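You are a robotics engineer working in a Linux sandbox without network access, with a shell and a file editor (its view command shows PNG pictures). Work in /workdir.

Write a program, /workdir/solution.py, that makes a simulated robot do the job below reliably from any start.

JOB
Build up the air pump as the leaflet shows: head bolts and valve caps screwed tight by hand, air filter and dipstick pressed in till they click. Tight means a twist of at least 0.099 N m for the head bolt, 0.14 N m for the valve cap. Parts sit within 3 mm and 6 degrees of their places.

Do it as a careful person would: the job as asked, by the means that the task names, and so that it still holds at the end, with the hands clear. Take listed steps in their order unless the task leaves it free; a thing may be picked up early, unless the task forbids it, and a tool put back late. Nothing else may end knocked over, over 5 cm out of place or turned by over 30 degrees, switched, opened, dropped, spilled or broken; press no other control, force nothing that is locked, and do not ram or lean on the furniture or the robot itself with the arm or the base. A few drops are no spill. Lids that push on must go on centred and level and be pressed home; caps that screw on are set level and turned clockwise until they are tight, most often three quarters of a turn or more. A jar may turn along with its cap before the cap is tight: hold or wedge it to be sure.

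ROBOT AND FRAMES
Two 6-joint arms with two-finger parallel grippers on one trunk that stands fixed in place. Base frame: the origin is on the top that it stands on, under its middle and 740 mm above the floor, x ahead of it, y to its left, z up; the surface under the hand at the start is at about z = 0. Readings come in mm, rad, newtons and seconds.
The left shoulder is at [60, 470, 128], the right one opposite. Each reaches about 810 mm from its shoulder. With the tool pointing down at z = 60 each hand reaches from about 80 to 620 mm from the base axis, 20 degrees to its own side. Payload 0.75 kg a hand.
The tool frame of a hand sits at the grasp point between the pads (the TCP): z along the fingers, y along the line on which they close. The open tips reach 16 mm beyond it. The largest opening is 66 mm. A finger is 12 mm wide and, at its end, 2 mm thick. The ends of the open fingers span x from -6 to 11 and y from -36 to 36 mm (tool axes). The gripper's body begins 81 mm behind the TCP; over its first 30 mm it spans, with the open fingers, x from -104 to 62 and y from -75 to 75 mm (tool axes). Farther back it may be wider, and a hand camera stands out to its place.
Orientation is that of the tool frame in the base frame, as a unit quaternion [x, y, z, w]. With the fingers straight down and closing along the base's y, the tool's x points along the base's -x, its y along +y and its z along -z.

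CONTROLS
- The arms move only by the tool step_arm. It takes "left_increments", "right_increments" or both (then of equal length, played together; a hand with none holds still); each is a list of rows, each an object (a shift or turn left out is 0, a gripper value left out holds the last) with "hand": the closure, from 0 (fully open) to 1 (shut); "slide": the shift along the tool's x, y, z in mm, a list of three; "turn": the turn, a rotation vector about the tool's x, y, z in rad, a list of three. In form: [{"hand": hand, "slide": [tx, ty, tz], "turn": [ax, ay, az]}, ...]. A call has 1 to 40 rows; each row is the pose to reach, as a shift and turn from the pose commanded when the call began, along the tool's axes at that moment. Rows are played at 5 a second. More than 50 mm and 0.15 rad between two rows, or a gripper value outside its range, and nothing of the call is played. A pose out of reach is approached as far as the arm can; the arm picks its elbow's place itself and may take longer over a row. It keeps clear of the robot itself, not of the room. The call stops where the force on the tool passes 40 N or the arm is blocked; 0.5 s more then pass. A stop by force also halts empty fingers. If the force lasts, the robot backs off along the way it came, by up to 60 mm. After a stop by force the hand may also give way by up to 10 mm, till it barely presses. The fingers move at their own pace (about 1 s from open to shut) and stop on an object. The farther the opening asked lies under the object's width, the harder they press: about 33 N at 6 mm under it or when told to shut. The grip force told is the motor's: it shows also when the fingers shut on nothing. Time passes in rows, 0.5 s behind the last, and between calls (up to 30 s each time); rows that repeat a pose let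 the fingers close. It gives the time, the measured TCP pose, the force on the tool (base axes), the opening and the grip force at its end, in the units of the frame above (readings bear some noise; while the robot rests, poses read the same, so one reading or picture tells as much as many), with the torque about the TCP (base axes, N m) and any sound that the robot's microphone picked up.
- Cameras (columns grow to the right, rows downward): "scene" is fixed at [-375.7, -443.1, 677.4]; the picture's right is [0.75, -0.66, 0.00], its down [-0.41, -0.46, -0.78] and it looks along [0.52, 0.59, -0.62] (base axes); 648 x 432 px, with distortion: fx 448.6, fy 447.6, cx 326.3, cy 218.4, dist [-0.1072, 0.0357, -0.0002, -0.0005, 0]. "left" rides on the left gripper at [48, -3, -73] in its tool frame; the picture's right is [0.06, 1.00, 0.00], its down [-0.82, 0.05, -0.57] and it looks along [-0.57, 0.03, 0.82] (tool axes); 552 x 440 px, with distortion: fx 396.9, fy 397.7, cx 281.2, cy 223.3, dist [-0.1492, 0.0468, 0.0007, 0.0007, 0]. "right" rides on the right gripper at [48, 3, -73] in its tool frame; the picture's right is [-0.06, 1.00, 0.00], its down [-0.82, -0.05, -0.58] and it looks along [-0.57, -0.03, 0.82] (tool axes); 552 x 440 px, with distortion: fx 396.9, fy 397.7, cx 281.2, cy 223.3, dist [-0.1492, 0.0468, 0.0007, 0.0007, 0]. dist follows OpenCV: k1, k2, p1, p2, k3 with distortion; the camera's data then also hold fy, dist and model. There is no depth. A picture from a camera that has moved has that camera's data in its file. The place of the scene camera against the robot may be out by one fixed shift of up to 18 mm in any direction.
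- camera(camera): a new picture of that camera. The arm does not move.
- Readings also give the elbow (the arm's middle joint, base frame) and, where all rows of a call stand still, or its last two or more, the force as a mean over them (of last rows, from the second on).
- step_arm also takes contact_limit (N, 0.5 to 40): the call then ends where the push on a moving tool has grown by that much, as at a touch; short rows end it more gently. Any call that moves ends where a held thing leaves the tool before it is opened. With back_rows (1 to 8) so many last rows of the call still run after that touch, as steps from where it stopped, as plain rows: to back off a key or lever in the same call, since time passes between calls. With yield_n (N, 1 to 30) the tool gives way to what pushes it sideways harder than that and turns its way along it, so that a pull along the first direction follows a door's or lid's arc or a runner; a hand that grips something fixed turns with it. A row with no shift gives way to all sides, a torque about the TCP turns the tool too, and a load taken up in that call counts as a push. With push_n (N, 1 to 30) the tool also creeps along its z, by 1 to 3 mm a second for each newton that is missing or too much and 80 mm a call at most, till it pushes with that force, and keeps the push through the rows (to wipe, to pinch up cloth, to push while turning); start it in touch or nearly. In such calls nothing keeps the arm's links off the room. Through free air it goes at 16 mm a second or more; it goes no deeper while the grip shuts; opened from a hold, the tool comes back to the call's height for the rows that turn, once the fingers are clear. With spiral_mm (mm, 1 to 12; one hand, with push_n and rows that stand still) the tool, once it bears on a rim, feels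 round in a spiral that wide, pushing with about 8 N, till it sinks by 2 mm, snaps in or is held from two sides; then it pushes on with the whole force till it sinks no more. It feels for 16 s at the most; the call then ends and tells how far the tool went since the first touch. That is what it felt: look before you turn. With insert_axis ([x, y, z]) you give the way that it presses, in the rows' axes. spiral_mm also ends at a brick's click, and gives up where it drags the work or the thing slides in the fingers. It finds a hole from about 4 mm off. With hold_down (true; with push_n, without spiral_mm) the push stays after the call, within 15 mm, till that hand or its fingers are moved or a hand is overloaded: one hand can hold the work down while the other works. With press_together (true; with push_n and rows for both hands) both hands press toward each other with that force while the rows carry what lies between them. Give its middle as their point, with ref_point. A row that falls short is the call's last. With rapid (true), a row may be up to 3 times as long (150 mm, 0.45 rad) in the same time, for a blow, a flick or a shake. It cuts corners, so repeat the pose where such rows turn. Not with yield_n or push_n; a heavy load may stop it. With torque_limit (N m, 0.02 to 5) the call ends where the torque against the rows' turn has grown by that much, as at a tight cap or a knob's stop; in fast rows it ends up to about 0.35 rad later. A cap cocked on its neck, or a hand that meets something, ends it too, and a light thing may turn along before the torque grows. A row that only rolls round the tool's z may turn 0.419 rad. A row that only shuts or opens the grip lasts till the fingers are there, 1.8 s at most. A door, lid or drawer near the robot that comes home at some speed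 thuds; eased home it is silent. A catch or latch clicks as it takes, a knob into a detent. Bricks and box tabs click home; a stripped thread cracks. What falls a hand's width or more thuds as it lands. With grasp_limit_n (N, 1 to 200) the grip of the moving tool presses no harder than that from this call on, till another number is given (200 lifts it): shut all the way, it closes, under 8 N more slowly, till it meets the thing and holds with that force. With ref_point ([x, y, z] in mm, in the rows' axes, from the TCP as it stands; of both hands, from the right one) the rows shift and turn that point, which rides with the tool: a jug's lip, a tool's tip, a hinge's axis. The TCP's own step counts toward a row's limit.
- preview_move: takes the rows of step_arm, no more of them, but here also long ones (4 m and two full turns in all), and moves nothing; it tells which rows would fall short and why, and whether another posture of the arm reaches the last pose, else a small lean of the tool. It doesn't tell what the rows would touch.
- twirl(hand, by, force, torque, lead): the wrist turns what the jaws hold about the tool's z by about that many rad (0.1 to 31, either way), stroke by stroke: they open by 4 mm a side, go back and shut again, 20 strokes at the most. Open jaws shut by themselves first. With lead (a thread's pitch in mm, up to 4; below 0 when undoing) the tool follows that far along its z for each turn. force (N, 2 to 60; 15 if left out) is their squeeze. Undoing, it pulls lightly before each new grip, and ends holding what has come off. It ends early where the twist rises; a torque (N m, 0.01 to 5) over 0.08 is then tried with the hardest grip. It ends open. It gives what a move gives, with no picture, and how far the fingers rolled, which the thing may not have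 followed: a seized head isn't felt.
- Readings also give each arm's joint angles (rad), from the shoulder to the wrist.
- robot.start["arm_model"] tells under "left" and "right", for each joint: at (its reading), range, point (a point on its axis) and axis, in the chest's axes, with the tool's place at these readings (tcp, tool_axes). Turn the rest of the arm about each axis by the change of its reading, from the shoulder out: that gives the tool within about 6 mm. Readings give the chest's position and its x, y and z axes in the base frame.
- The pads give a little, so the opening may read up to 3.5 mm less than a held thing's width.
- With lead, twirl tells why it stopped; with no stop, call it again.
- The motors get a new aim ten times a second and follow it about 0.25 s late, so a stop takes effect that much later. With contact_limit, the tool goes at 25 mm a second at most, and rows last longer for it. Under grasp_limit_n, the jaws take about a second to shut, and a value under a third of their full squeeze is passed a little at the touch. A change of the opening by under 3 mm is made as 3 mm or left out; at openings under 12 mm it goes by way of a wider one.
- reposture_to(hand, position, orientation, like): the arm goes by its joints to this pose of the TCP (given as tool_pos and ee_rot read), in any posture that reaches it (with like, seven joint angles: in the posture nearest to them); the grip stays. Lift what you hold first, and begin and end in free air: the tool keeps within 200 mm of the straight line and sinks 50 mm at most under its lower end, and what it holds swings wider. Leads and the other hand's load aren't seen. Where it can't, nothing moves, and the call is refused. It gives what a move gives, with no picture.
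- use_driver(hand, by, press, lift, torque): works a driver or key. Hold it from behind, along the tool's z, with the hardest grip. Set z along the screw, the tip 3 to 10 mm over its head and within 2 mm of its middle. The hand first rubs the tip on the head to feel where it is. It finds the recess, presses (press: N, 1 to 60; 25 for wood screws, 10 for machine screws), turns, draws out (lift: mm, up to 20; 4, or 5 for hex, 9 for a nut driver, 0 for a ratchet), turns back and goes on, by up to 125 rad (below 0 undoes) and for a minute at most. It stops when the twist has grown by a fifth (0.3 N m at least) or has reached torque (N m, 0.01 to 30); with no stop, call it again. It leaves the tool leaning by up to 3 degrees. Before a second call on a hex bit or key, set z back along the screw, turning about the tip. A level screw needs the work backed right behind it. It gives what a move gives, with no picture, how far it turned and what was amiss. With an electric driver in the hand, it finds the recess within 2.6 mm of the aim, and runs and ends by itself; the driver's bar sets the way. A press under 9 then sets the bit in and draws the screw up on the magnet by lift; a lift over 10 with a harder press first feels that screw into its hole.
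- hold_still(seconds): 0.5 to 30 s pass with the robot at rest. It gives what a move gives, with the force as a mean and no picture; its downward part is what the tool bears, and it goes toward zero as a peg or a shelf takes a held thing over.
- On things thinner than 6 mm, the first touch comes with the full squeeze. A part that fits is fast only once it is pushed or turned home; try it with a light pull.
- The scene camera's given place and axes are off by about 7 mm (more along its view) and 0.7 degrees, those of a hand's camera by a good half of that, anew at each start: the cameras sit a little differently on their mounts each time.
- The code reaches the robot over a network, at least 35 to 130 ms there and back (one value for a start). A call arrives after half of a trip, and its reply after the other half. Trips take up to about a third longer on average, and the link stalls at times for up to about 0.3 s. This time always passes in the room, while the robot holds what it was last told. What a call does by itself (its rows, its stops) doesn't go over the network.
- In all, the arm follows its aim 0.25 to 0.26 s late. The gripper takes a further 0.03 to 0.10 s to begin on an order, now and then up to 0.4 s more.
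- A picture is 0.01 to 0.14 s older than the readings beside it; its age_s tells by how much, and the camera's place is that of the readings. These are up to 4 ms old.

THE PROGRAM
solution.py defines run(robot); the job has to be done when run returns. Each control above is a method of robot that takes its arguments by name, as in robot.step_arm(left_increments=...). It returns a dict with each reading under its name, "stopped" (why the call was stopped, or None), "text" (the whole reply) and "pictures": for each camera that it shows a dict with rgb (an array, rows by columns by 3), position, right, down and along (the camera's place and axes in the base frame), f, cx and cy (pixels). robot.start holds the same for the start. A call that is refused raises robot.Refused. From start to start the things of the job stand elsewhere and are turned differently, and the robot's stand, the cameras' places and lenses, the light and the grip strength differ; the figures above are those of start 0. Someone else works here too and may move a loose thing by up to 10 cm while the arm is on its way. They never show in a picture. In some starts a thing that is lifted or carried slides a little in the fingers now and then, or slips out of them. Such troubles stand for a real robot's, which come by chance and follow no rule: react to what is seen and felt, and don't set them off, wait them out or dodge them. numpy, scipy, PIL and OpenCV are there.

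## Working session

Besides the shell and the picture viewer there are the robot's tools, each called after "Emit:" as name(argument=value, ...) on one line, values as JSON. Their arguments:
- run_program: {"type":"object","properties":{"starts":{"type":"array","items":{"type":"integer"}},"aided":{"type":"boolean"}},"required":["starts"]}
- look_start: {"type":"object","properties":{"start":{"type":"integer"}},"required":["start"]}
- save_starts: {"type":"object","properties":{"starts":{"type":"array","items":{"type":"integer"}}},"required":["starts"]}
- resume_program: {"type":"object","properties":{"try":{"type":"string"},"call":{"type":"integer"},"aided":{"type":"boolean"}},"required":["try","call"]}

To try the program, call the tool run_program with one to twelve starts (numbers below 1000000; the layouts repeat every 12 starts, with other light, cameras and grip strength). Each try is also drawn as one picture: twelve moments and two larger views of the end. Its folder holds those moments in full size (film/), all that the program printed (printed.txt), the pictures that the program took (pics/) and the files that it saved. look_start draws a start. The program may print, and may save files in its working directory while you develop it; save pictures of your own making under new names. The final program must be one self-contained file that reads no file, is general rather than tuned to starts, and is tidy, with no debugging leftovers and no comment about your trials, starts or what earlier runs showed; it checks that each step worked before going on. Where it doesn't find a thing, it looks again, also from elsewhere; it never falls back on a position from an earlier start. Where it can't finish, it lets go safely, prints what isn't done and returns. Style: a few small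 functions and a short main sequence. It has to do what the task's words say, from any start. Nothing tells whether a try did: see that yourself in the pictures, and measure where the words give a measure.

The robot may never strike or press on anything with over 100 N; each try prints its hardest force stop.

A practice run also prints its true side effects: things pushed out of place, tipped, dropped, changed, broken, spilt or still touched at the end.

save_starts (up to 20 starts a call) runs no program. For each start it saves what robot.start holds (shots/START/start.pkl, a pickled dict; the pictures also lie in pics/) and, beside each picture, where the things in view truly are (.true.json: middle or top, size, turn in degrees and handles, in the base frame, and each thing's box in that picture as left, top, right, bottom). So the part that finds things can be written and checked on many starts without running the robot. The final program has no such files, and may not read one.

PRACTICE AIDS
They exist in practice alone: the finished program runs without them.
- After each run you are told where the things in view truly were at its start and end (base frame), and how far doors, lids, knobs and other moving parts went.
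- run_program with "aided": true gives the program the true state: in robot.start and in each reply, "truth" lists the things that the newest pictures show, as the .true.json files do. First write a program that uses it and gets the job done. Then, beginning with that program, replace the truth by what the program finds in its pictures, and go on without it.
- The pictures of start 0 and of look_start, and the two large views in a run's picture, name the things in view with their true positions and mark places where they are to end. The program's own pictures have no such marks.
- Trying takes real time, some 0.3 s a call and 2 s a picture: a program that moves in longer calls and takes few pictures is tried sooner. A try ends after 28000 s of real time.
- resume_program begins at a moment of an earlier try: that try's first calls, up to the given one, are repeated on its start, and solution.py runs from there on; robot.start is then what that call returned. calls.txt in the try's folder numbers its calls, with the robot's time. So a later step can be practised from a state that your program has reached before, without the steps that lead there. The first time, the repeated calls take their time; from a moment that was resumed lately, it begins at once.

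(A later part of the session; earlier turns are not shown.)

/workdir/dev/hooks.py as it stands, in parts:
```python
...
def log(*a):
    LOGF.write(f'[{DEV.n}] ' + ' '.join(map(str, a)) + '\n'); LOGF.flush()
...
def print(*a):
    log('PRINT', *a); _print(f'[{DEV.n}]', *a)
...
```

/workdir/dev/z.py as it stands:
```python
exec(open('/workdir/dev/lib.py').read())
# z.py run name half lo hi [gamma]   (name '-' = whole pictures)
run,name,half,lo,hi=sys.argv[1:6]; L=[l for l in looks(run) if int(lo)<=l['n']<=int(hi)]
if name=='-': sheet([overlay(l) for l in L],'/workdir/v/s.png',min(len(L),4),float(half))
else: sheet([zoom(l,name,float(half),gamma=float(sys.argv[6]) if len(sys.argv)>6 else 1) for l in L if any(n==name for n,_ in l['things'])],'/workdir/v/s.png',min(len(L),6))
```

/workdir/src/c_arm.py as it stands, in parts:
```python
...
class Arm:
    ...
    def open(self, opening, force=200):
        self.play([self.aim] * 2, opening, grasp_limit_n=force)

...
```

```bash
cd /workdir; awk -F'[][]' '$2>=852' runs/028_start11/log.txt | grep -v "track on \|track loose" | cut -c1-170 | head -70
```

```text
[852] SITS head bolt True [ 0.02 -0.04 -0.02] 0.2
[852] TRUTH head bolt [([133.0, -28.0, 106.0], -70.0, 0, [54.0, 158.0]), ([177.0, -28.0, 106.0], -50.0, 0, [54.0, 158.0]), ([177.0, -73.0, 106.0], -70.0, 0, [54.0, 158.0]
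[852] === step 9 screw_bolt ((22, 22),) clock 901 real 1189 cpu 119
[854] r 22 tcp [ 23.47   7.81 189.45] z [0.31 0.68] yaw -176 lag [-1.39  0.75 -2.37] F [-0.00 -5.00 -1.00] M -0.01 w 24.0 0.0
[855] r 13 tcp [ 22.88  21.86 189.33] z [0.18 0.32] yaw -130 lag [-1.14 -0.03 -1.29] F [-1.00 -4.00 -0.00] M 0.00 w 24.0 0.0
[857] r 3 tcp [ 22.26  20.92 178.57] z [0.23 0.50] yaw -130 lag [0.26 0.47 0.88] F [1.00 1.00 2.00] M 0.03 w 24.0 0.1
[858] r 3 tcp [ 22.23  22.06 173.04] z [0.15 0.09] yaw -131 lag [ 0.12 -0.21 -1.11] F [ 0.00 -0.00  1.00] M -0.03 w 24.0 0.1
[859] r 3 tcp [ 21.53  21.81 166.91] z [ 0.08 -0.06] yaw -131 lag [ 0.71  0.09 -0.28] F [0.00 0.00 2.00] M -0.03 w 24.0 0.0
[860] r 3 tcp [ 21.71  22.53 163.60] z [ 0.08 -0.06] yaw -131 lag [ 0.52 -0.61 -0.98] F [1.00 1.00 2.00] M -0.02 w 24.0 0.1
[861] r 3 tcp [ 21.70  22.67 158.69] z [ 0.07 -0.06] yaw -130 lag [ 0.52 -0.95 -0.02] F [-0.00  1.00  1.00] M 0.03 w 24.0 0.0
[862] r 2 tcp [ 21.89  22.98 158.22] z [0.24 0.13] yaw -131 lag [ 0.32 -1.25  0.48] F [1.00 1.00 4.00] M 0.00 w 13.0 10.5
[863] r 14 tcp [ 21.21  23.69 156.89] z [-0.06  0.09] yaw -80 lag [ 1.12 -1.75  1.48] F [1.00 4.00 0.00] M 0.05 w 12.5 10.4
[864] r 1 tcp [ 21.21  23.69 156.89] z [-0.07  0.09] yaw -80 lag [0.00 0.00 0.00] F [-1.00 -4.00  1.00] M 0.00 w 12.5 10.1
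[865] r 2 tcp [ 20.89  24.51 157.02] z [0.09 0.26] yaw -80 lag [ 0.30 -0.80 -0.10] F [-1.00 -2.00 -0.00] M 0.02 w 23.5 0.1
[866] r 1 tcp [ 20.09  24.78 157.08] z [-0.25  0.31] yaw -83 lag [ 1.10 -1.10 -0.20] F [-2.00 -2.00  0.00] M -0.01 w 23.5 0.1
[868] r 2 tcp [ 20.98  24.25 157.35] z [-0.04  0.43] yaw -83 lag [-0.62 -0.11 -0.37] F [ 0.00 -3.00  2.00] M 0.01 w 12.5 9.7
[869] TEXT step_arm {'torque_limit': 0.08} 
[869] r 14 tcp [ 21.48  24.35 157.30] z [0.07 0.30] yaw -95 lag [0.00 0.00 0.00] F [ 0.00 -1.00 -0.00] M -0.04 w 12.5 9.6
[870] r 2 tcp [ 20.78  24.54 157.38] z [-0.17  0.40] yaw -95 lag [ 0.70 -0.20 -0.10] F [ 0.00 -3.00 -0.00] M -0.02 w 18.6 0.0
[871] r 3 tcp [ 20.39  23.44 155.65] z [-0.27  0.16] yaw -95 lag [ 0.88 -1.59  1.58] F [1.00 5.00 1.00] M -0.02 w 18.6 0.2
[872] r 2 tcp [ 21.29  23.15 155.08] z [-0.08  0.47] yaw -95 lag [-0.02 -1.29  2.18] F [ 2.00  5.00 -1.00] M 0.01 w 12.2 29.2
[873] r 1 tcp [ 21.30  23.14 155.06] z [-0.24  0.48] yaw -95 lag [ 0.00 -1.28  2.18] F [2.00 7.00 2.00] M 0.07 w 12.2 28.9
[874] r 1 tcp [ 21.30  23.14 155.06] z [-0.24  0.48] yaw -95 lag [ 0.03 -1.27  2.18] F [2.00 6.00 0.00] M 0.03 w 12.2 29.5
[875] r 1 tcp [ 21.41  23.10 155.09] z [-0.71  0.68] yaw -96 lag [-0.04 -1.27  2.08] F [ 0.00  3.00 -0.00] M 0.08 w 12.2 29.1
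[876] r 1 tcp [ 21.41  23.10 155.09] z [-0.71  0.68] yaw -96 lag [-0.02 -1.26  2.08] F [-0.00  4.00 -1.00] M 0.02 w 12.2 28.9
[877] r 1 tcp [ 21.51  23.09 155.08] z [-0.85  0.85] yaw -96 lag [-0.09 -1.26  2.08] F [1.00 6.00 3.00] M 0.02 w 12.2 29.1
[878] r 1 tcp [ 21.51  23.09 155.07] z [-0.92  0.94] yaw -96 lag [-0.06 -1.25  2.08] F [0.00 6.00 2.00] M 0.05 w 12.2 28.6
[879] r 1 tcp [ 21.62  23.05 155.10] z [-1.41  0.98] yaw -96 lag [-0.14 -1.25  1.98] F [-1.00  6.00 -1.00] M 0.04 w 12.2 29.4
[880] r 1 tcp [ 21.62  23.05 155.10] z [-1.41  0.98] yaw -96 lag [-0.11 -1.25  1.98] F [0.00 6.00 1.00] M 0.04 w 12.2 29.0
[881] r 1 tcp [ 21.62  23.05 155.10] z [-1.41  0.99] yaw -96 lag [-0.09 -1.24  1.98] F [-1.00  8.00 -0.00] M 0.05 w 12.2 28.7
[882] r 1 tcp [ 21.62  23.05 155.11] z [-1.39  1.15] yaw -96 lag [-0.06 -1.24  1.98] F [-0.00  8.00 -1.00] M -0.01 w 12.2 29.0
[883] r 1 tcp [ 21.83  22.99 155.19] z [-2.17  1.38] yaw -97 lag [-0.24 -1.24  1.78] F [-1.00  6.00  0.00] M 0.00 w 12.2 28.6
[884] r 1 tcp [ 21.83  22.99 155.19] z [-2.17  1.38] yaw -97 lag [-0.22 -1.24  1.78] F [-1.00  5.00  0.00] M -0.01 w 12.2 29.3
[885] r 1 tcp [ 21.83  22.97 155.17] z [-2.33  1.40] yaw -97 lag [-0.19 -1.24  1.78] F [-2.00  8.00  0.00] M -0.01 w 12.2 28.5
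[886] r 1 tcp [ 21.83  22.98 155.19] z [-2.24  1.48] yaw -97 lag [-0.17 -1.25  1.78] F [-1.00  6.00 -0.00] M 0.03 w 12.2 28.8
[887] r 1 tcp [ 21.94  22.55 154.73] z [-2.63  1.59] yaw -97 lag [-0.24 -0.85  2.18] F [-1.00  7.00  3.00] M 0.02 w 12.3 28.5
[888] r 1 tcp [ 21.94  22.54 154.72] z [-2.71  1.68] yaw -97 lag [-0.23 -0.85  2.18] F [-1.00  7.00  3.00] M 0.03 w 12.3 28.9
[889] r 1 tcp [ 22.05  22.52 154.79] z [-2.94  1.79] yaw -97 lag [-0.31 -0.85  2.08] F [-2.00  8.00  4.00] M -0.01 w 12.3 28.4
[890] r 1 tcp [ 22.05  22.52 154.80] z [-2.92  1.95] yaw -97 lag [-0.30 -0.86  2.08] F [-3.00  8.00  3.00] M 0.04 w 12.3 28.9
[891] r 1 tcp [ 22.15  22.49 154.75] z [-3.29  2.23] yaw -97 lag [-0.38 -0.87  2.08] F [-2.00  8.00  4.00] M 0.06 w 12.5 29.3
[892] r 1 tcp [ 22.15  22.49 154.75] z [-3.29  2.24] yaw -97 lag [-0.37 -0.87  2.08] F [-2.00  9.00  3.00] M 0.01 w 12.5 29.7
[893] r 1 tcp [ 22.25  22.46 154.81] z [-3.59  2.44] yaw -98 lag [-0.45 -0.88  1.98] F [-3.00  8.00 -0.00] M 0.01 w 12.5 29.1
[894] r 1 tcp [ 22.25  22.35 154.78] z [-3.75  2.45] yaw -98 lag [-0.44 -0.79  1.98] F [-3.00 10.00 -1.00] M -0.03 w 12.5 28.5
[895] r 1 tcp [ 22.26  22.34 154.76] z [-3.91  2.48] yaw -98 lag [-0.42 -0.80  1.98] F [-3.00 10.00  2.00] M 0.03 w 12.5 29.4
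[896] r 1 tcp [ 22.36  22.32 154.73] z [-4.14  2.58] yaw -98 lag [-0.51 -0.81  1.98] F [-2.00 11.00  2.00] M 0.01 w 12.5 29.1
[897] r 1 tcp [ 22.36  22.30 154.71] z [-4.33  3.01] yaw -98 lag [-0.50 -0.82  1.98] F [-4.00 12.00  4.00] M 0.03 w 12.6 29.4
[898] r 1 tcp [ 22.46  22.30 154.71] z [-4.32  3.02] yaw -98 lag [-0.59 -0.83  1.98] F [-4.00 11.00  3.00] M 0.02 w 12.6 29.0
[899] r 1 tcp [ 22.46  22.36 154.83] z [-4.87  3.17] yaw -99 lag [-0.57 -0.94  1.78] F [-3.00 10.00  1.00] M -0.02 w 12.6 28.9
[900] r 1 tcp [ 22.46  22.26 154.83] z [-4.87  3.17] yaw -99 lag [-0.56 -0.85  1.78] F [-4.00 11.00  1.00] M 0.04 w 12.6 28.8
[901] r 1 tcp [ 22.46  22.25 154.83] z [-4.92  3.42] yaw -99 lag [-0.55 -0.87  1.78] F [-3.00 12.00  4.00] M -0.01 w 12.6 29.1
[902] r 1 tcp [ 22.46  22.25 154.83] z [-4.92  3.42] yaw -99 lag [-0.54 -0.88  1.78] F [-4.00 12.00  3.00] M 0.01 w 12.6 28.3
[903] r 1 tcp [ 22.66  22.18 154.81] z [-5.69  3.68] yaw -99 lag [-0.73 -0.89  1.68] F [-4.00 11.00  4.00] M 0.02 w 13.0 28.8
[904] r 1 tcp [ 22.66  22.18 154.81] z [-5.69  3.68] yaw -99 lag [-0.72 -0.91  1.68] F [-5.00 12.00  3.00] M 0.00 w 13.0 28.5
[905] r 1 tcp [ 22.76  22.07 154.82] z [-5.71  4.11] yaw -99 lag [-0.81 -0.82  1.68] F [-4.00 15.00  4.00] M 0.03 w 13.0 29.1
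[906] r 1 tcp [ 22.76  22.06 154.79] z [-5.87  4.12] yaw -99 lag [-0.80 -0.84  1.68] F [-4.00 15.00  2.00] M -0.02 w 13.0 29.1
[907] r 1 tcp [ 22.86  21.92 154.72] z [-6.39  4.44] yaw -99 lag [-0.89 -0.76  1.68] F [-4.00 16.00  4.00] M 0.07 w 13.0 28.7
[908] PRINT screw_bolt: row 1 steps farther than a row can; nothing moved
[909] PRINT Stopped: row 1 steps farther than a row can; nothing moved. Not done: screw_bolt, screw_bolt, screw_bolt, screw_bolt, fit_valve, fit_valve, fit_spring, fit_sp
```

```bash
cd /workdir; awk -F'[][]' '$2>=1225 && $2<=1266' runs/028_start7/log.txt | grep -v "track on [bp]\|track on head bolt\|track loose" | cut -c1-170 | tail -50; grep -h "clarity" runs/028_start0/log.txt | tail -4 | cut -c1-100; python3 dev/z.py 028_start7 valve 22 1245 1265
```

```text
[1226] r 22 valve [ -9.40  37.61 181.33] z [0.40 0.78] yaw 90 lag [ 2.76 -2.13  5.68] F [-1.00 -7.00 -2.00] M 0.05 w 13.5 32.7
[1227] r 5 valve [ -2.15  50.61 154.52] z [0.54 0.70] yaw 88 lag [ 1.16 -3.10  6.50] F [ 2.00 10.00  2.00] M -0.01 w 13.5 33.4
[1228]   track held valve 0.69 moved [-0.15 -0.20 -0.63] at [ 6.89  0.12 23.28] r[ 132.33 -102.01  -22.12]
[1228]   track on head 0.56 moved [0.46 1.04 0.66] at [ -0.33  -0.17 107.98] r[-0.24 -0.21  0.42]
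[1229] r 4 valve [ -2.59  47.14 150.24] z [0.51 0.21] yaw 88 lag [0.84 1.93 0.25] F [ 0.00 11.00  2.00] M 0.04 w 13.5 32.9
[1230] r 2 valve [ -0.73  46.26 147.51] z [0.02 0.37] yaw 88 lag [0.15 3.02 0.70] F [ 0.00 -0.00 -1.00] M 0.01 w 13.5 32.8
[1231]   track held valve 0.67 moved [ 0.00 -0.05 -0.06] at [ 6.96  0.11 23.28] r[ 132.27 -102.03  -22.23]
[1231]   track on head 0.51 moved [0.17 0.03 0.06] at [ -0.33  -0.16 107.99] r[-0.24 -0.21  0.41]
[1232] r 3 valve [ -0.56  47.79 144.40] z [-0.15  0.28] yaw 88 lag [-0.26 -0.19 -0.44] F [ 1.00 10.00  1.00] M -0.01 w 13.5 33.1
[1233] r 3 valve [  1.32  47.99 143.88] z [-0.48  0.20] yaw 88 lag [-1.97 -0.30 -3.04] F [1.00 9.00 2.00] M 0.00 w 13.5 33.3
[1234] r 3 valve [  1.04  47.65 140.27] z [-0.45  0.37] yaw 88 lag [-2.68  0.00 -2.44] F [2.00 8.00 1.00] M -0.01 w 13.5 32.8
[1235] r 2 valve [  0.82  48.26 140.60] z [-0.37  0.13] yaw 88 lag [-3.33 -0.50 -4.44] F [2.00 7.00 0.00] M -0.03 w 13.5 33.2
[1236] r 2 valve [ -0.13  47.51 136.60] z [-0.37  0.29] yaw 87 lag [-3.07  0.16 -2.45] F [2.00 9.00 1.00] M -0.01 w 13.5 32.7
[1237]   track held valve 0.64 moved [-0.04 -0.40  0.19] at [ 7.28  0.13 22.98] r[ 131.92 -101.78  -22.83]
[1237]   track on head 0.47 moved [0.03 0.08 0.11] at [ -0.32  -0.16 107.99] r[-0.24 -0.21  0.41]
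[1238] r 1 valve [ -2.87  47.08 136.42] z [0.10 0.34] yaw 88 lag [2.20 0.87 2.09] F [ 1.00 10.00  1.00] M -0.01 w 13.5 32.4
[1239] r 1 valve [ -2.23  46.56 136.99] z [0.02 0.42] yaw 88 lag [3.24 1.93 3.39] F [-2.00 -6.00 -2.00] M 0.00 w 13.5 33.0
[1240] r 1 valve [ -1.66  48.06 141.79] z [-0.06  0.16] yaw 88 lag [3.81 1.49 0.03] F [ -2.00 -10.00  -4.00] M 0.03 w 13.5 33.3
[1241] r 1 valve [ -1.92  48.10 138.30] z [-0.06  0.16] yaw 88 lag [4.82 1.32 1.14] F [-1.00 -5.00 -0.00] M -0.02 w 13.5 33.2
[1242] r 3 valve [ -1.73  47.80 135.90] z [-0.06  0.48] yaw 88 lag [0.34 0.20 0.40] F [ 0.00 -3.00  1.00] M 0.00 w 13.5 33.2
[1243] r 3 valve [ -0.00  48.88 133.81] z [-0.48  0.23] yaw 88 lag [-0.74 -0.74  0.40] F [2.00 7.00 2.00] M -0.01 w 13.5 32.8
[1244] r 3 valve [  0.66  48.29 133.83] z [-0.40  0.30] yaw 88 lag [-1.71 -0.54 -1.60] F [ 1.00  6.00 -1.00] M 0.01 w 13.5 32.9
[1245] r 3 valve [  0.06  48.48 133.61] z [-0.34 -0.36] yaw 87 lag [-1.68 -0.49 -3.40] F [2.00 8.00 3.00] M 0.02 w 13.5 33.2
[1246] r 3 valve [ -0.01  48.08 130.15] z [-0.27  0.21] yaw 88 lag [-2.00 -0.35 -1.90] F [-2.00 -6.00  1.00] M -0.01 w 13.5 32.5
[1247]   track held valve 0.64 moved [ 0.00 -0.03  0.10] at [ 7.28  0.13 22.87] r[ 131.91 -101.78  -22.85]
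[1247]   track on head 0.38 moved [0.00 0.00 0.00] at [ -0.32  -0.16 107.99] r[-0.23 -0.21  0.41]
[1248] r 1 tcp [  0.22  47.44 154.58] z [ 0.27 18.90] yaw 88 lag [-0.24  0.44  0.02] F [-3.00 -9.00 -2.00] M -0.02 w 13.5 32.6
[1249] r 2 tcp [  1.21  48.56 156.23] z [ 0.49 19.14] yaw 88 lag [-1.24 -0.66 -1.68] F [-2.00 -7.00 -1.00] M 0.00 w 21.6 0.0
[1250] r 6 tcp [  1.02  48.34 190.26] z [ 0.43 19.12] yaw 88 lag [-1.44 -0.66 -0.68] F [-1.00 -8.00 -2.00] M -0.01 w 21.6 0.0
[1250] NOCHOICE right 54
[1251]   track on head 0.62 moved [0.25 0.23 0.11] at [ -0.32  -0.16 107.99] r[-0.23 -0.21  0.41]
[1251] NOCHOICE right 54
[1251]   clarity [0.34]
[1252]   track on head 0.59 moved [0.01 0.02 0.02] at [ -0.32  -0.16 107.99] r[-0.23 -0.21  0.41]
[1252] NOCHOICE right 54
[1252]   clarity [0.32]
[1253]   track on head 0.62 moved [0.00 0.01 0.01] at [ -0.32  -0.16 107.99] r[-0.23 -0.21  0.41]
[1253]   clarity [0.35]
[1254]   track on valve 0.00 moved [0.00 0.00 0.00] at [ -0.68  47.86 112.80] r[ -0.21  -0.24 -14.59]
[1258] r 16 tcp [ 21.97  22.31 174.91] z [-13.64  14.75] yaw 130 lag [-0.15  0.97  0.91] F [ 4.00 10.00  2.00] M 0.04 w 65.9 0.0
[1259]   track on valve 0.00 moved [0.00 0.00 0.00] at [ -0.68  47.86 112.80] r[ -0.21  -0.24 -14.59]
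[1263] r 22 tcp [-17.17  20.23 212.68] z [11.43 16.49] yaw 51 lag [-2.86  1.05 -2.60] F [-1.00 -3.00 -1.00] M 0.04 w 65.9 0.1
[1264] r 3 tcp [-19.07  20.38 176.55] z [11.29 16.34] yaw 51 lag [-1.16  1.13 -0.39] F [ 0.00  9.00 -0.00] M -0.02 w 65.9 0.2
[1265]   track on valve 0.00 moved [0.00 0.00 0.00] at [ -0.68  47.86 112.80] r[ -0.21  -0.24 -14.59]
[1265] SITS valve None [0.00 0.00 0.00] 0.0
[1265] TRUTH valve [([154.0, 103.0, 120.0], -118.0, 0, [113.0, 127.0])]
[1265] PRINT fit_valve: the valve is not where it was
[1266] r 1 tcp [-19.38  20.37 176.67] z [11.21 16.39] yaw 52 lag [0.11 0.71 0.11] F [0.00 8.00 0.00] M -0.06 w 65.9 0.1
[135]   clarity [0.19, 0.1, 0.04, 0.02, 0.02, 0.02, 0.08, 0.06, 0.14, 0.19, 0.24, 0.34, 0.6, 0.66, 0
[321]   clarity [0.02, 0.76]
[1281]   clarity [0.73]
[1350]   clarity [0.7]
```

View /workdir/v/s.png

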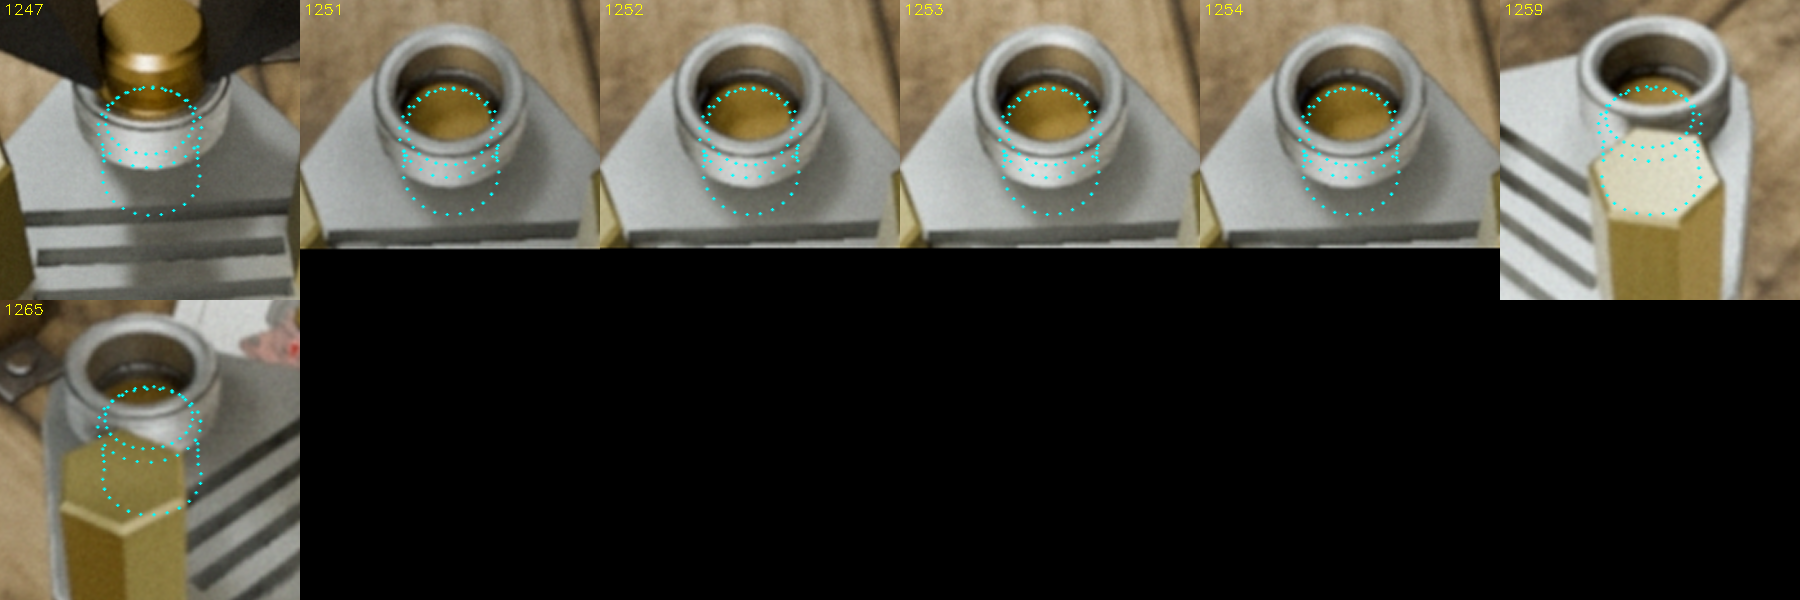

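```bash
cd /workdir; awk -F'[][]' '$2>=2105 && $2<=2180' runs/028_start3/log.txt | grep -v "track on [bp]\|track on head bolt\|track loose" | cut -c1-170 | tail -56; python3 dev/z.py 028_start3 valve 30 2135 2200
```

```text
[2127] r 2 tcp [-175.36 -176.07   25.42] z [-4.93 18.59] yaw 105 lag [-1.21 -0.63 -0.07] F [-0.00  2.00  2.00] M 0.05 w 27.1 0.0
[2129] r 2 tcp [-175.49 -175.82   25.26] z [-4.97 18.73] yaw 105 lag [-0.85 -0.33  0.28] F [1.00 0.00 6.00] M -0.01 w 13.4 33.0
[2130] r 3 valve [-175.64 -176.86   10.59] z [0.30 0.61] yaw 105 lag [0.30 1.60 1.10] F [ 0.00 -0.00 -4.00] M -0.05 w 13.4 33.4
[2131] r 3 valve [-176.12 -176.89   18.43] z [0.32 0.02] yaw 106 lag [1.00 2.66 1.75] F [-0.00  0.00 -4.00] M -0.03 w 13.4 32.3
[2132] r 3 valve [-175.64 -175.84   24.51] z [0.27 0.35] yaw 105 lag [0.96 2.50 0.97] F [ 0.00  0.00 -3.00] M -0.01 w 13.4 33.3
[2133] r 3 valve [-175.53 -175.75   28.10] z [0.22 0.50] yaw 105 lag [1.06 2.65 1.37] F [ 1.00  0.00 -3.00] M -0.01 w 13.4 33.3
[2134] r 3 valve [-175.64 -174.33   33.13] z [ 0.33 -0.06] yaw 105 lag [1.26 1.60 0.19] F [-1.00  1.00 -3.00] M -0.01 w 13.4 33.0
[2138] r 22 valve [ -1.31  45.08 179.03] z [0.88 0.69] yaw 92 lag [-0.64  0.03  7.18] F [-2.00 -7.00 -3.00] M 0.03 w 13.4 33.2
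[2139] r 4 valve [  1.98  47.73 154.12] z [1.07 1.06] yaw 91 lag [-1.91 -0.12  6.47] F [2.00 9.00 2.00] M 0.02 w 13.4 33.5
[2140]   track held valve 0.65 moved [ 0.29  0.20 -0.21] at [ 7.21 -0.30 22.64] r[ 132.70 -101.90  -22.36]
[2140]   track on head 0.10 moved [0.00 0.00 0.00] at [  0.00  -0.10 107.98] r[-0.17  0.23 -0.18]
[2141] r 3 valve [  2.70  47.98 153.25] z [ 0.70 -0.11] yaw 91 lag [-1.83  0.02 -2.25] F [2.00 8.00 1.00] M 0.03 w 13.4 33.0
[2142] r 3 valve [  1.53  47.85 147.79] z [0.11 0.10] yaw 91 lag [-1.85  0.16  0.36] F [2.00 7.00 1.00] M 0.02 w 13.4 33.1
[2143]   track held valve 0.66 moved [ 0.00  0.06 -0.02] at [ 7.17 -0.30 22.68] r[ 132.81 -101.94  -22.16]
[2143]   track on head 0.06 moved [0.00 0.00 0.00] at [  0.00  -0.10 107.98] r[-0.17  0.23 -0.18]
[2144] r 3 valve [  1.32  48.66 145.35] z [ 0.31 -0.23] yaw 91 lag [-0.73 -0.39 -0.98] F [1.00 3.00 2.00] M -0.03 w 13.4 32.9
[2145] r 3 valve [  1.23  48.30 142.68] z [ 0.16 -0.07] yaw 91 lag [-1.08 -0.27 -1.27] F [0.00 0.00 2.00] M 0.01 w 13.4 33.0
[2146] r 3 valve [  0.92  47.29 137.96] z [0.22 0.17] yaw 91 lag [-1.26  0.63  0.43] F [2.00 3.00 2.00] M 0.02 w 13.4 32.7
[2147]   track held valve 0.68 moved [ 0.00  0.04 -0.03] at [ 7.14 -0.31 22.72] r[ 132.84 -101.97  -22.10]
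[2147]   track on head 0.18 moved [0.00 0.00 0.00] at [  0.00  -0.10 107.98] r[-0.17  0.23 -0.18]
[2148] r 3 valve [  1.00  47.82 136.22] z [0.22 0.12] yaw 91 lag [-0.91 -0.06  0.01] F [0.00 2.00 2.00] M 0.01 w 13.4 33.4
[2149] r 3 valve [  0.97  48.13 135.50] z [0.27 0.05] yaw 92 lag [-1.20 -0.35 -1.29] F [-0.00 -2.00  2.00] M -0.02 w 13.4 32.7
[2150] r 3 valve [  0.90  48.17 135.52] z [ 0.17 -0.03] yaw 92 lag [-1.37 -0.33 -3.29] F [ 0.00 -0.00  6.00] M 0.03 w 13.4 32.7
[2151] r 3 valve [  1.17  48.90 135.50] z [ 0.27 -0.12] yaw 92 lag [-1.88 -1.00 -5.29] F [0.00 1.00 6.00] M -0.01 w 13.4 32.7
[2152] r 3 valve [  0.86  49.60 134.83] z [ 0.21 -0.36] yaw 92 lag [-1.96 -1.96 -6.59] F [2.00 5.00 9.00] M 0.02 w 13.4 32.9
[2153] r 3 valve [  0.72  49.83 134.51] z [ 0.28 -0.44] yaw 92 lag [-2.03 -2.90 -8.29] F [2.00 6.00 9.00] M 0.04 w 13.4 33.2
[2154] r 1 valve [  0.70  49.51 135.62] z [ 0.14 -0.36] yaw 92 lag [ 0.10  0.30 -1.10] F [ 1.00 -1.00 -0.00] M 0.00 w 13.4 32.6
[2155]   track held valve 0.63 moved [ 0.01 -1.04  0.17] at [ 8.07 -0.28 22.22] r[129.01 -98.91 -28.71]
[2155]   track on head 0.19 moved [0.00 0.00 0.00] at [  0.00  -0.10 107.98] r[-0.17  0.23 -0.18]
[2156] r 3 valve [ -0.34  49.31 138.61] z [0.09 3.85] yaw 92 lag [ 0.25 -1.05  1.44] F [2.00 9.00 1.00] M 0.01 w 13.4 32.9
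[2157] r 3 valve [ -0.02  48.37 141.77] z [0.47 2.25] yaw 92 lag [-0.06 -0.78  1.22] F [ 3.00  9.00 -0.00] M 0.01 w 13.4 32.9
[2158] r 3 valve [  0.49  48.57 144.29] z [0.27 1.24] yaw 92 lag [-0.54 -0.98  1.80] F [2.00 9.00 2.00] M -0.01 w 13.4 33.5
[2159] r 2 valve [  0.21  48.29 146.13] z [0.22 0.98] yaw 92 lag [-0.24 -0.94  1.74] F [2.00 7.00 1.00] M -0.02 w 13.4 32.6
[2161] r 2 valve [  0.14  46.47 159.83] z [0.41 0.33] yaw 92 lag [0.19 1.53 0.96] F [ 0.00  1.00 -2.00] M 0.00 w 13.4 32.8
[2162]   track held valve 0.61 moved [ 0.01  0.10 -0.09] at [ 8.01 -0.29 22.34] r[129.00 -98.86 -28.77]
[2162]   track on head 0.06 moved [0.00 0.00 0.00] at [  0.00  -0.10 107.98] r[-0.17  0.23 -0.18]
[2163] r 3 valve [  1.05  48.68 157.71] z [ 0.21 -0.20] yaw 92 lag [-1.26 -1.12 -2.36] F [0.00 1.00 2.00] M 0.00 w 13.4 33.4
[2164] r 3 valve [  0.63  47.54 151.10] z [0.50 0.33] yaw 92 lag [-1.28 -0.39  0.39] F [1.00 2.00 2.00] M 0.04 w 13.4 33.2
[2165] r 3 valve [  0.80  47.90 150.87] z [0.29 0.21] yaw 92 lag [-1.44 -0.57 -2.27] F [0.00 2.00 2.00] M 0.02 w 13.4 33.0
[2166] r 3 valve [  1.05  48.44 148.76] z [0.26 0.07] yaw 92 lag [-1.86 -1.07 -2.91] F [2.00 1.00 1.00] M 0.00 w 13.4 33.0
[2167] r 1 valve [  0.82  48.45 148.07] z [0.28 0.04] yaw 92 lag [-1.92 -1.16 -2.84] F [0.00 1.00 2.00] M 0.01 w 13.4 32.8
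[2168]   track held valve 0.61 moved [-0.00  0.09 -0.08] at [ 7.97 -0.30 22.46] r[128.95 -98.78 -28.85]
[2168]   track on head 0.11 moved [0.00 0.00 0.00] at [  0.00  -0.10 107.98] r[-0.17  0.23 -0.18]
[2169] r 3 valve [  1.29  47.65 143.60] z [0.11 0.30] yaw 92 lag [-1.26  0.77  0.81] F [1.00 2.00 2.00] M 0.04 w 13.4 32.6
[2170] r 3 valve [  1.24  47.44 141.50] z [0.11 0.30] yaw 92 lag [-1.68  1.00 -0.09] F [0.00 0.00 2.00] M 0.00 w 13.4 32.7
[2171] r 3 valve [  0.97  47.43 137.63] z [0.07 0.37] yaw 92 lag [-1.88  1.15  0.94] F [0.00 2.00 2.00] M 0.02 w 13.4 33.2
[2172]   track held valve 0.67 moved [-0.00  0.02 -0.04] at [ 7.97 -0.29 22.50] r[128.92 -98.72 -28.89]
[2172]   track on head 0.31 moved [0.00 0.00 0.00] at [  0.00  -0.10 107.98] r[-0.17  0.23 -0.18]
[2173] r 1 valve [  1.00  48.02 137.28] z [0.18 0.20] yaw 92 lag [-0.76 -0.10  1.37] F [ 0.00 -1.00 -2.00] M 0.01 w 13.4 33.2
[2174] r 1 valve [  0.50  47.33 137.46] z [0.27 0.45] yaw 92 lag [-0.82  0.45  2.41] F [ 1.00  3.00 -2.00] M 0.03 w 13.4 33.0
[2175] r 1 valve [  0.56  48.82 140.51] z [0.21 0.02] yaw 92 lag [-1.01 -0.41  0.51] F [ 1.00  3.00 -2.00] M 0.02 w 13.4 33.4
[2176] r 1 valve [  0.05  47.94 138.80] z [ 0.31 -0.04] yaw 91 lag [-0.79 -0.12  0.87] F [ 3.00  8.00 -0.00] M 0.04 w 13.4 33.1
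[2177] r 3 valve [  0.09  47.77 136.33] z [ 0.25 -0.15] yaw 91 lag [-0.11  0.23  0.50] F [1.00 3.00 2.00] M 0.01 w 13.4 33.3
[2178] r 3 valve [ -0.10  46.91 135.49] z [0.30 0.27] yaw 92 lag [ 0.09  0.99 -0.69] F [-1.00 -6.00  1.00] M -0.01 w 13.4 32.8
[2179] r 3 valve [  0.00  47.00 135.49] z [0.30 0.27] yaw 92 lag [ 0.03  1.37 -2.69] F [ 0.00 -4.00  3.00] M 0.07 w 13.4 32.9
[2180] r 3 valve [  0.28  48.47 135.53] z [ 0.29 -0.15] yaw 91 lag [-0.28  0.50 -4.69] F [-0.00 -1.00  5.00] M 0.01 w 13.4 33.1
```

View /workdir/v/s.png

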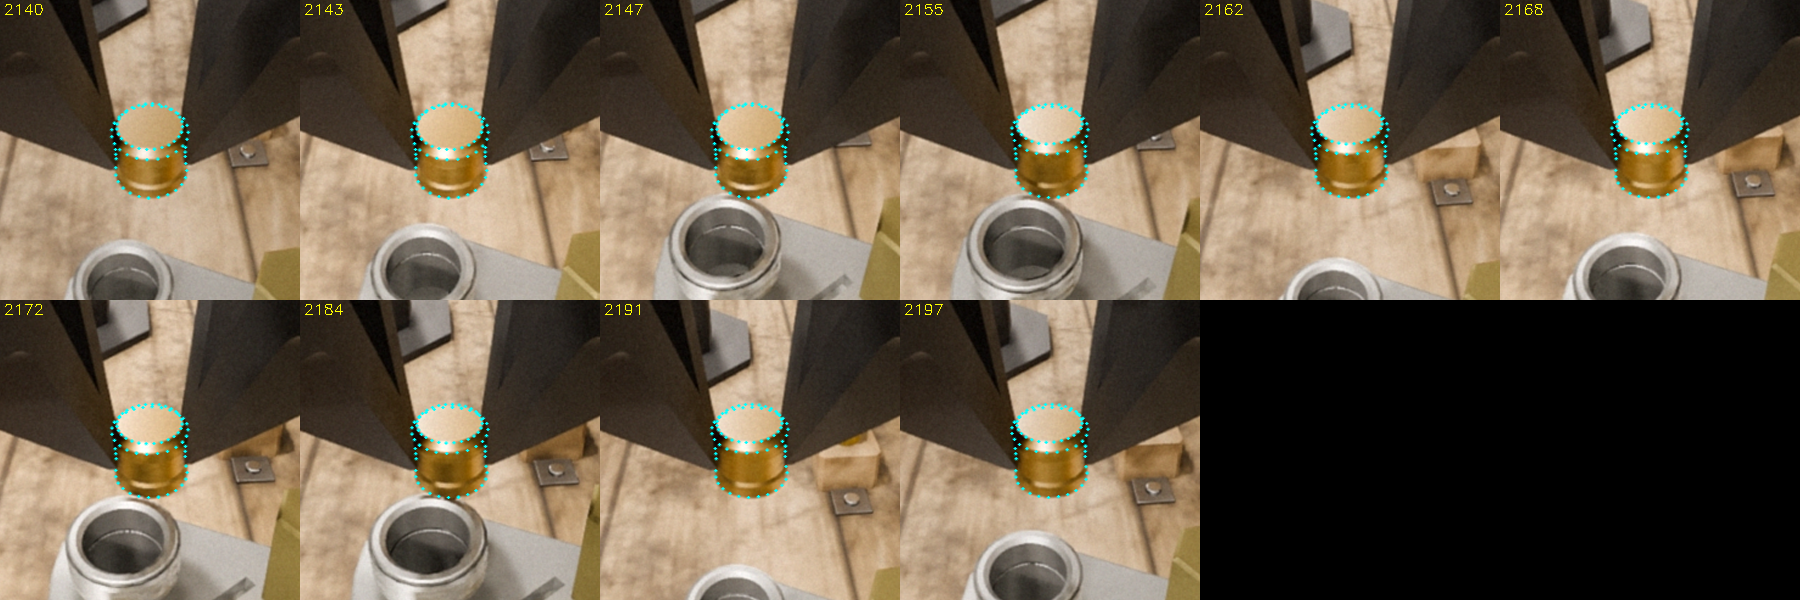

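```bash
cd /workdir; cat > dev/m1.py <<'E'
import re,sys,collections,numpy as np
for run in sys.argv[1:]:
    step=None; D=collections.defaultdict(lambda: collections.defaultdict(list))
    for l in open(f'/workdir/runs/{run}/log.txt'):
        m=re.match(r'\[(\d+)\] === step (\d+) (\w+)',l)
        if m: step=m[3]
        m=re.match(r'\[(\d+)\]   track (\w+) ([a-z ]+) (\d\.\d\d) moved',l)
        if m and (m[2]=='on' or m[3]=='crankcase'): D[step][m[3]].append(float(m[4]))
    print(run)
    for s,d in D.items(): print('  ',s,' | '.join(f'{k} n{len(v)} '+'/'.join(f'{x:.2f}' for x in np.percentile(v,[5,50,95])) for k,v in d.items() if k in('crankcase','barrel','head','head bolt','valve cap','piston')))
E
python3 dev/m1.py 028_start0 028_start7 028_start11; python3 dev/z.py 028_start7 - 0.8 1030 1075
```

```text
028_start0
   None crankcase n16 0.71/0.80/0.83
   fit_piston crankcase n17 0.67/0.77/0.88 | piston n1 0.67/0.67/0.67
   start_pin crankcase n8 0.57/0.73/0.78 | piston n7 0.48/0.58/0.74
   push_pin crankcase n2 0.58/0.67/0.75 | piston n2 0.63/0.66/0.68
   fit_barrel crankcase n2 0.62/0.66/0.69 | barrel n1 0.83/0.83/0.83
   fit_head crankcase n2 0.53/0.60/0.68 | barrel n1 0.98/0.98/0.98 | head n1 0.79/0.79/0.79
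   set_bolt crankcase n22 0.61/0.68/0.79 | barrel n6 0.75/0.80/0.95 | head n17 0.47/0.66/0.71 | head bolt n17 0.40/0.64/0.84
   screw_bolt crankcase n29 0.43/0.75/0.87 | head n33 0.33/0.53/0.68 | head bolt n91 0.33/0.74/0.87 | barrel n8 0.53/0.62/0.70
   fit_valve crankcase n7 0.64/0.69/0.73 | head n14 0.57/0.66/0.72 | head bolt n26 0.16/0.65/0.86
   fit_spring crankcase n6 0.66/0.80/0.83 | barrel n1 0.63/0.63/0.63 | head n8 0.54/0.64/0.75 | head bolt n14 0.23/0.55/0.85
   set_cap crankcase n8 0.59/0.70/0.78 | barrel n2 0.55/0.61/0.68 | head n8 0.48/0.57/0.75 | head bolt n18 0.16/0.65/0.77 | valve cap n6 0.39/0.45/0.72
   screw_cap crankcase n14 0.00/0.01/0.23 | head bolt n175 0.04/0.08/0.23 | valve cap n93 0.08/0.20/0.31 | head n10 0.06/0.13/0.22
028_start7
   None crankcase n15 0.73/0.76/0.80
   fit_piston crankcase n23 0.61/0.72/0.82 | piston n1 0.76/0.76/0.76
   start_pin crankcase n11 0.56/0.66/0.74 | piston n9 0.43/0.54/0.63
   push_pin crankcase n2 0.57/0.62/0.67 | piston n2 0.53/0.54/0.55
   fit_barrel crankcase n5 0.64/0.70/0.82 | barrel n1 0.82/0.82/0.82
   fit_head crankcase n2 0.55/0.59/0.64 | barrel n1 0.94/0.94/0.94 | head n1 0.78/0.78/0.78
   set_bolt crankcase n24 0.53/0.64/0.71 | barrel n7 0.40/0.62/0.80 | head n16 0.57/0.66/0.76 | head bolt n20 0.33/0.64/0.79
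   screw_bolt crankcase n30 0.26/0.58/0.68 | head n32 0.30/0.52/0.69 | head bolt n85 0.42/0.70/0.85 | barrel n5 0.11/0.33/0.56
   fit_valve crankcase n70 0.53/0.66/0.77 | head n45 0.43/0.58/0.74 | head bolt n86 0.50/0.69/0.84 | barrel n24 0.75/0.85/0.95
028_start11
   None crankcase n16 0.66/0.79/0.82
   fit_piston crankcase n24 0.61/0.79/0.82 | piston n1 0.79/0.79/0.79
   start_pin crankcase n8 0.57/0.73/0.78 | piston n6 0.56/0.60/0.70
   push_pin crankcase n2 0.59/0.66/0.72 | piston n2 0.59/0.60/0.62
   fit_barrel crankcase n3 0.71/0.77/0.89 | barrel n1 0.77/0.77/0.77
   fit_head crankcase n2 0.58/0.63/0.68 | barrel n1 0.93/0.93/0.93 | head n1 0.78/0.78/0.78
   set_bolt crankcase n21 0.63/0.72/0.82 | barrel n3 0.40/0.74/0.78 | head n16 0.60/0.69/0.79 | head bolt n18 0.45/0.70/0.86
   screw_bolt crankcase n2 0.72/0.73/0.75 | barrel n1 0.81/0.81/0.81 | head n2 0.62/0.65/0.68 | head bolt n5 0.62/0.73/0.80
```

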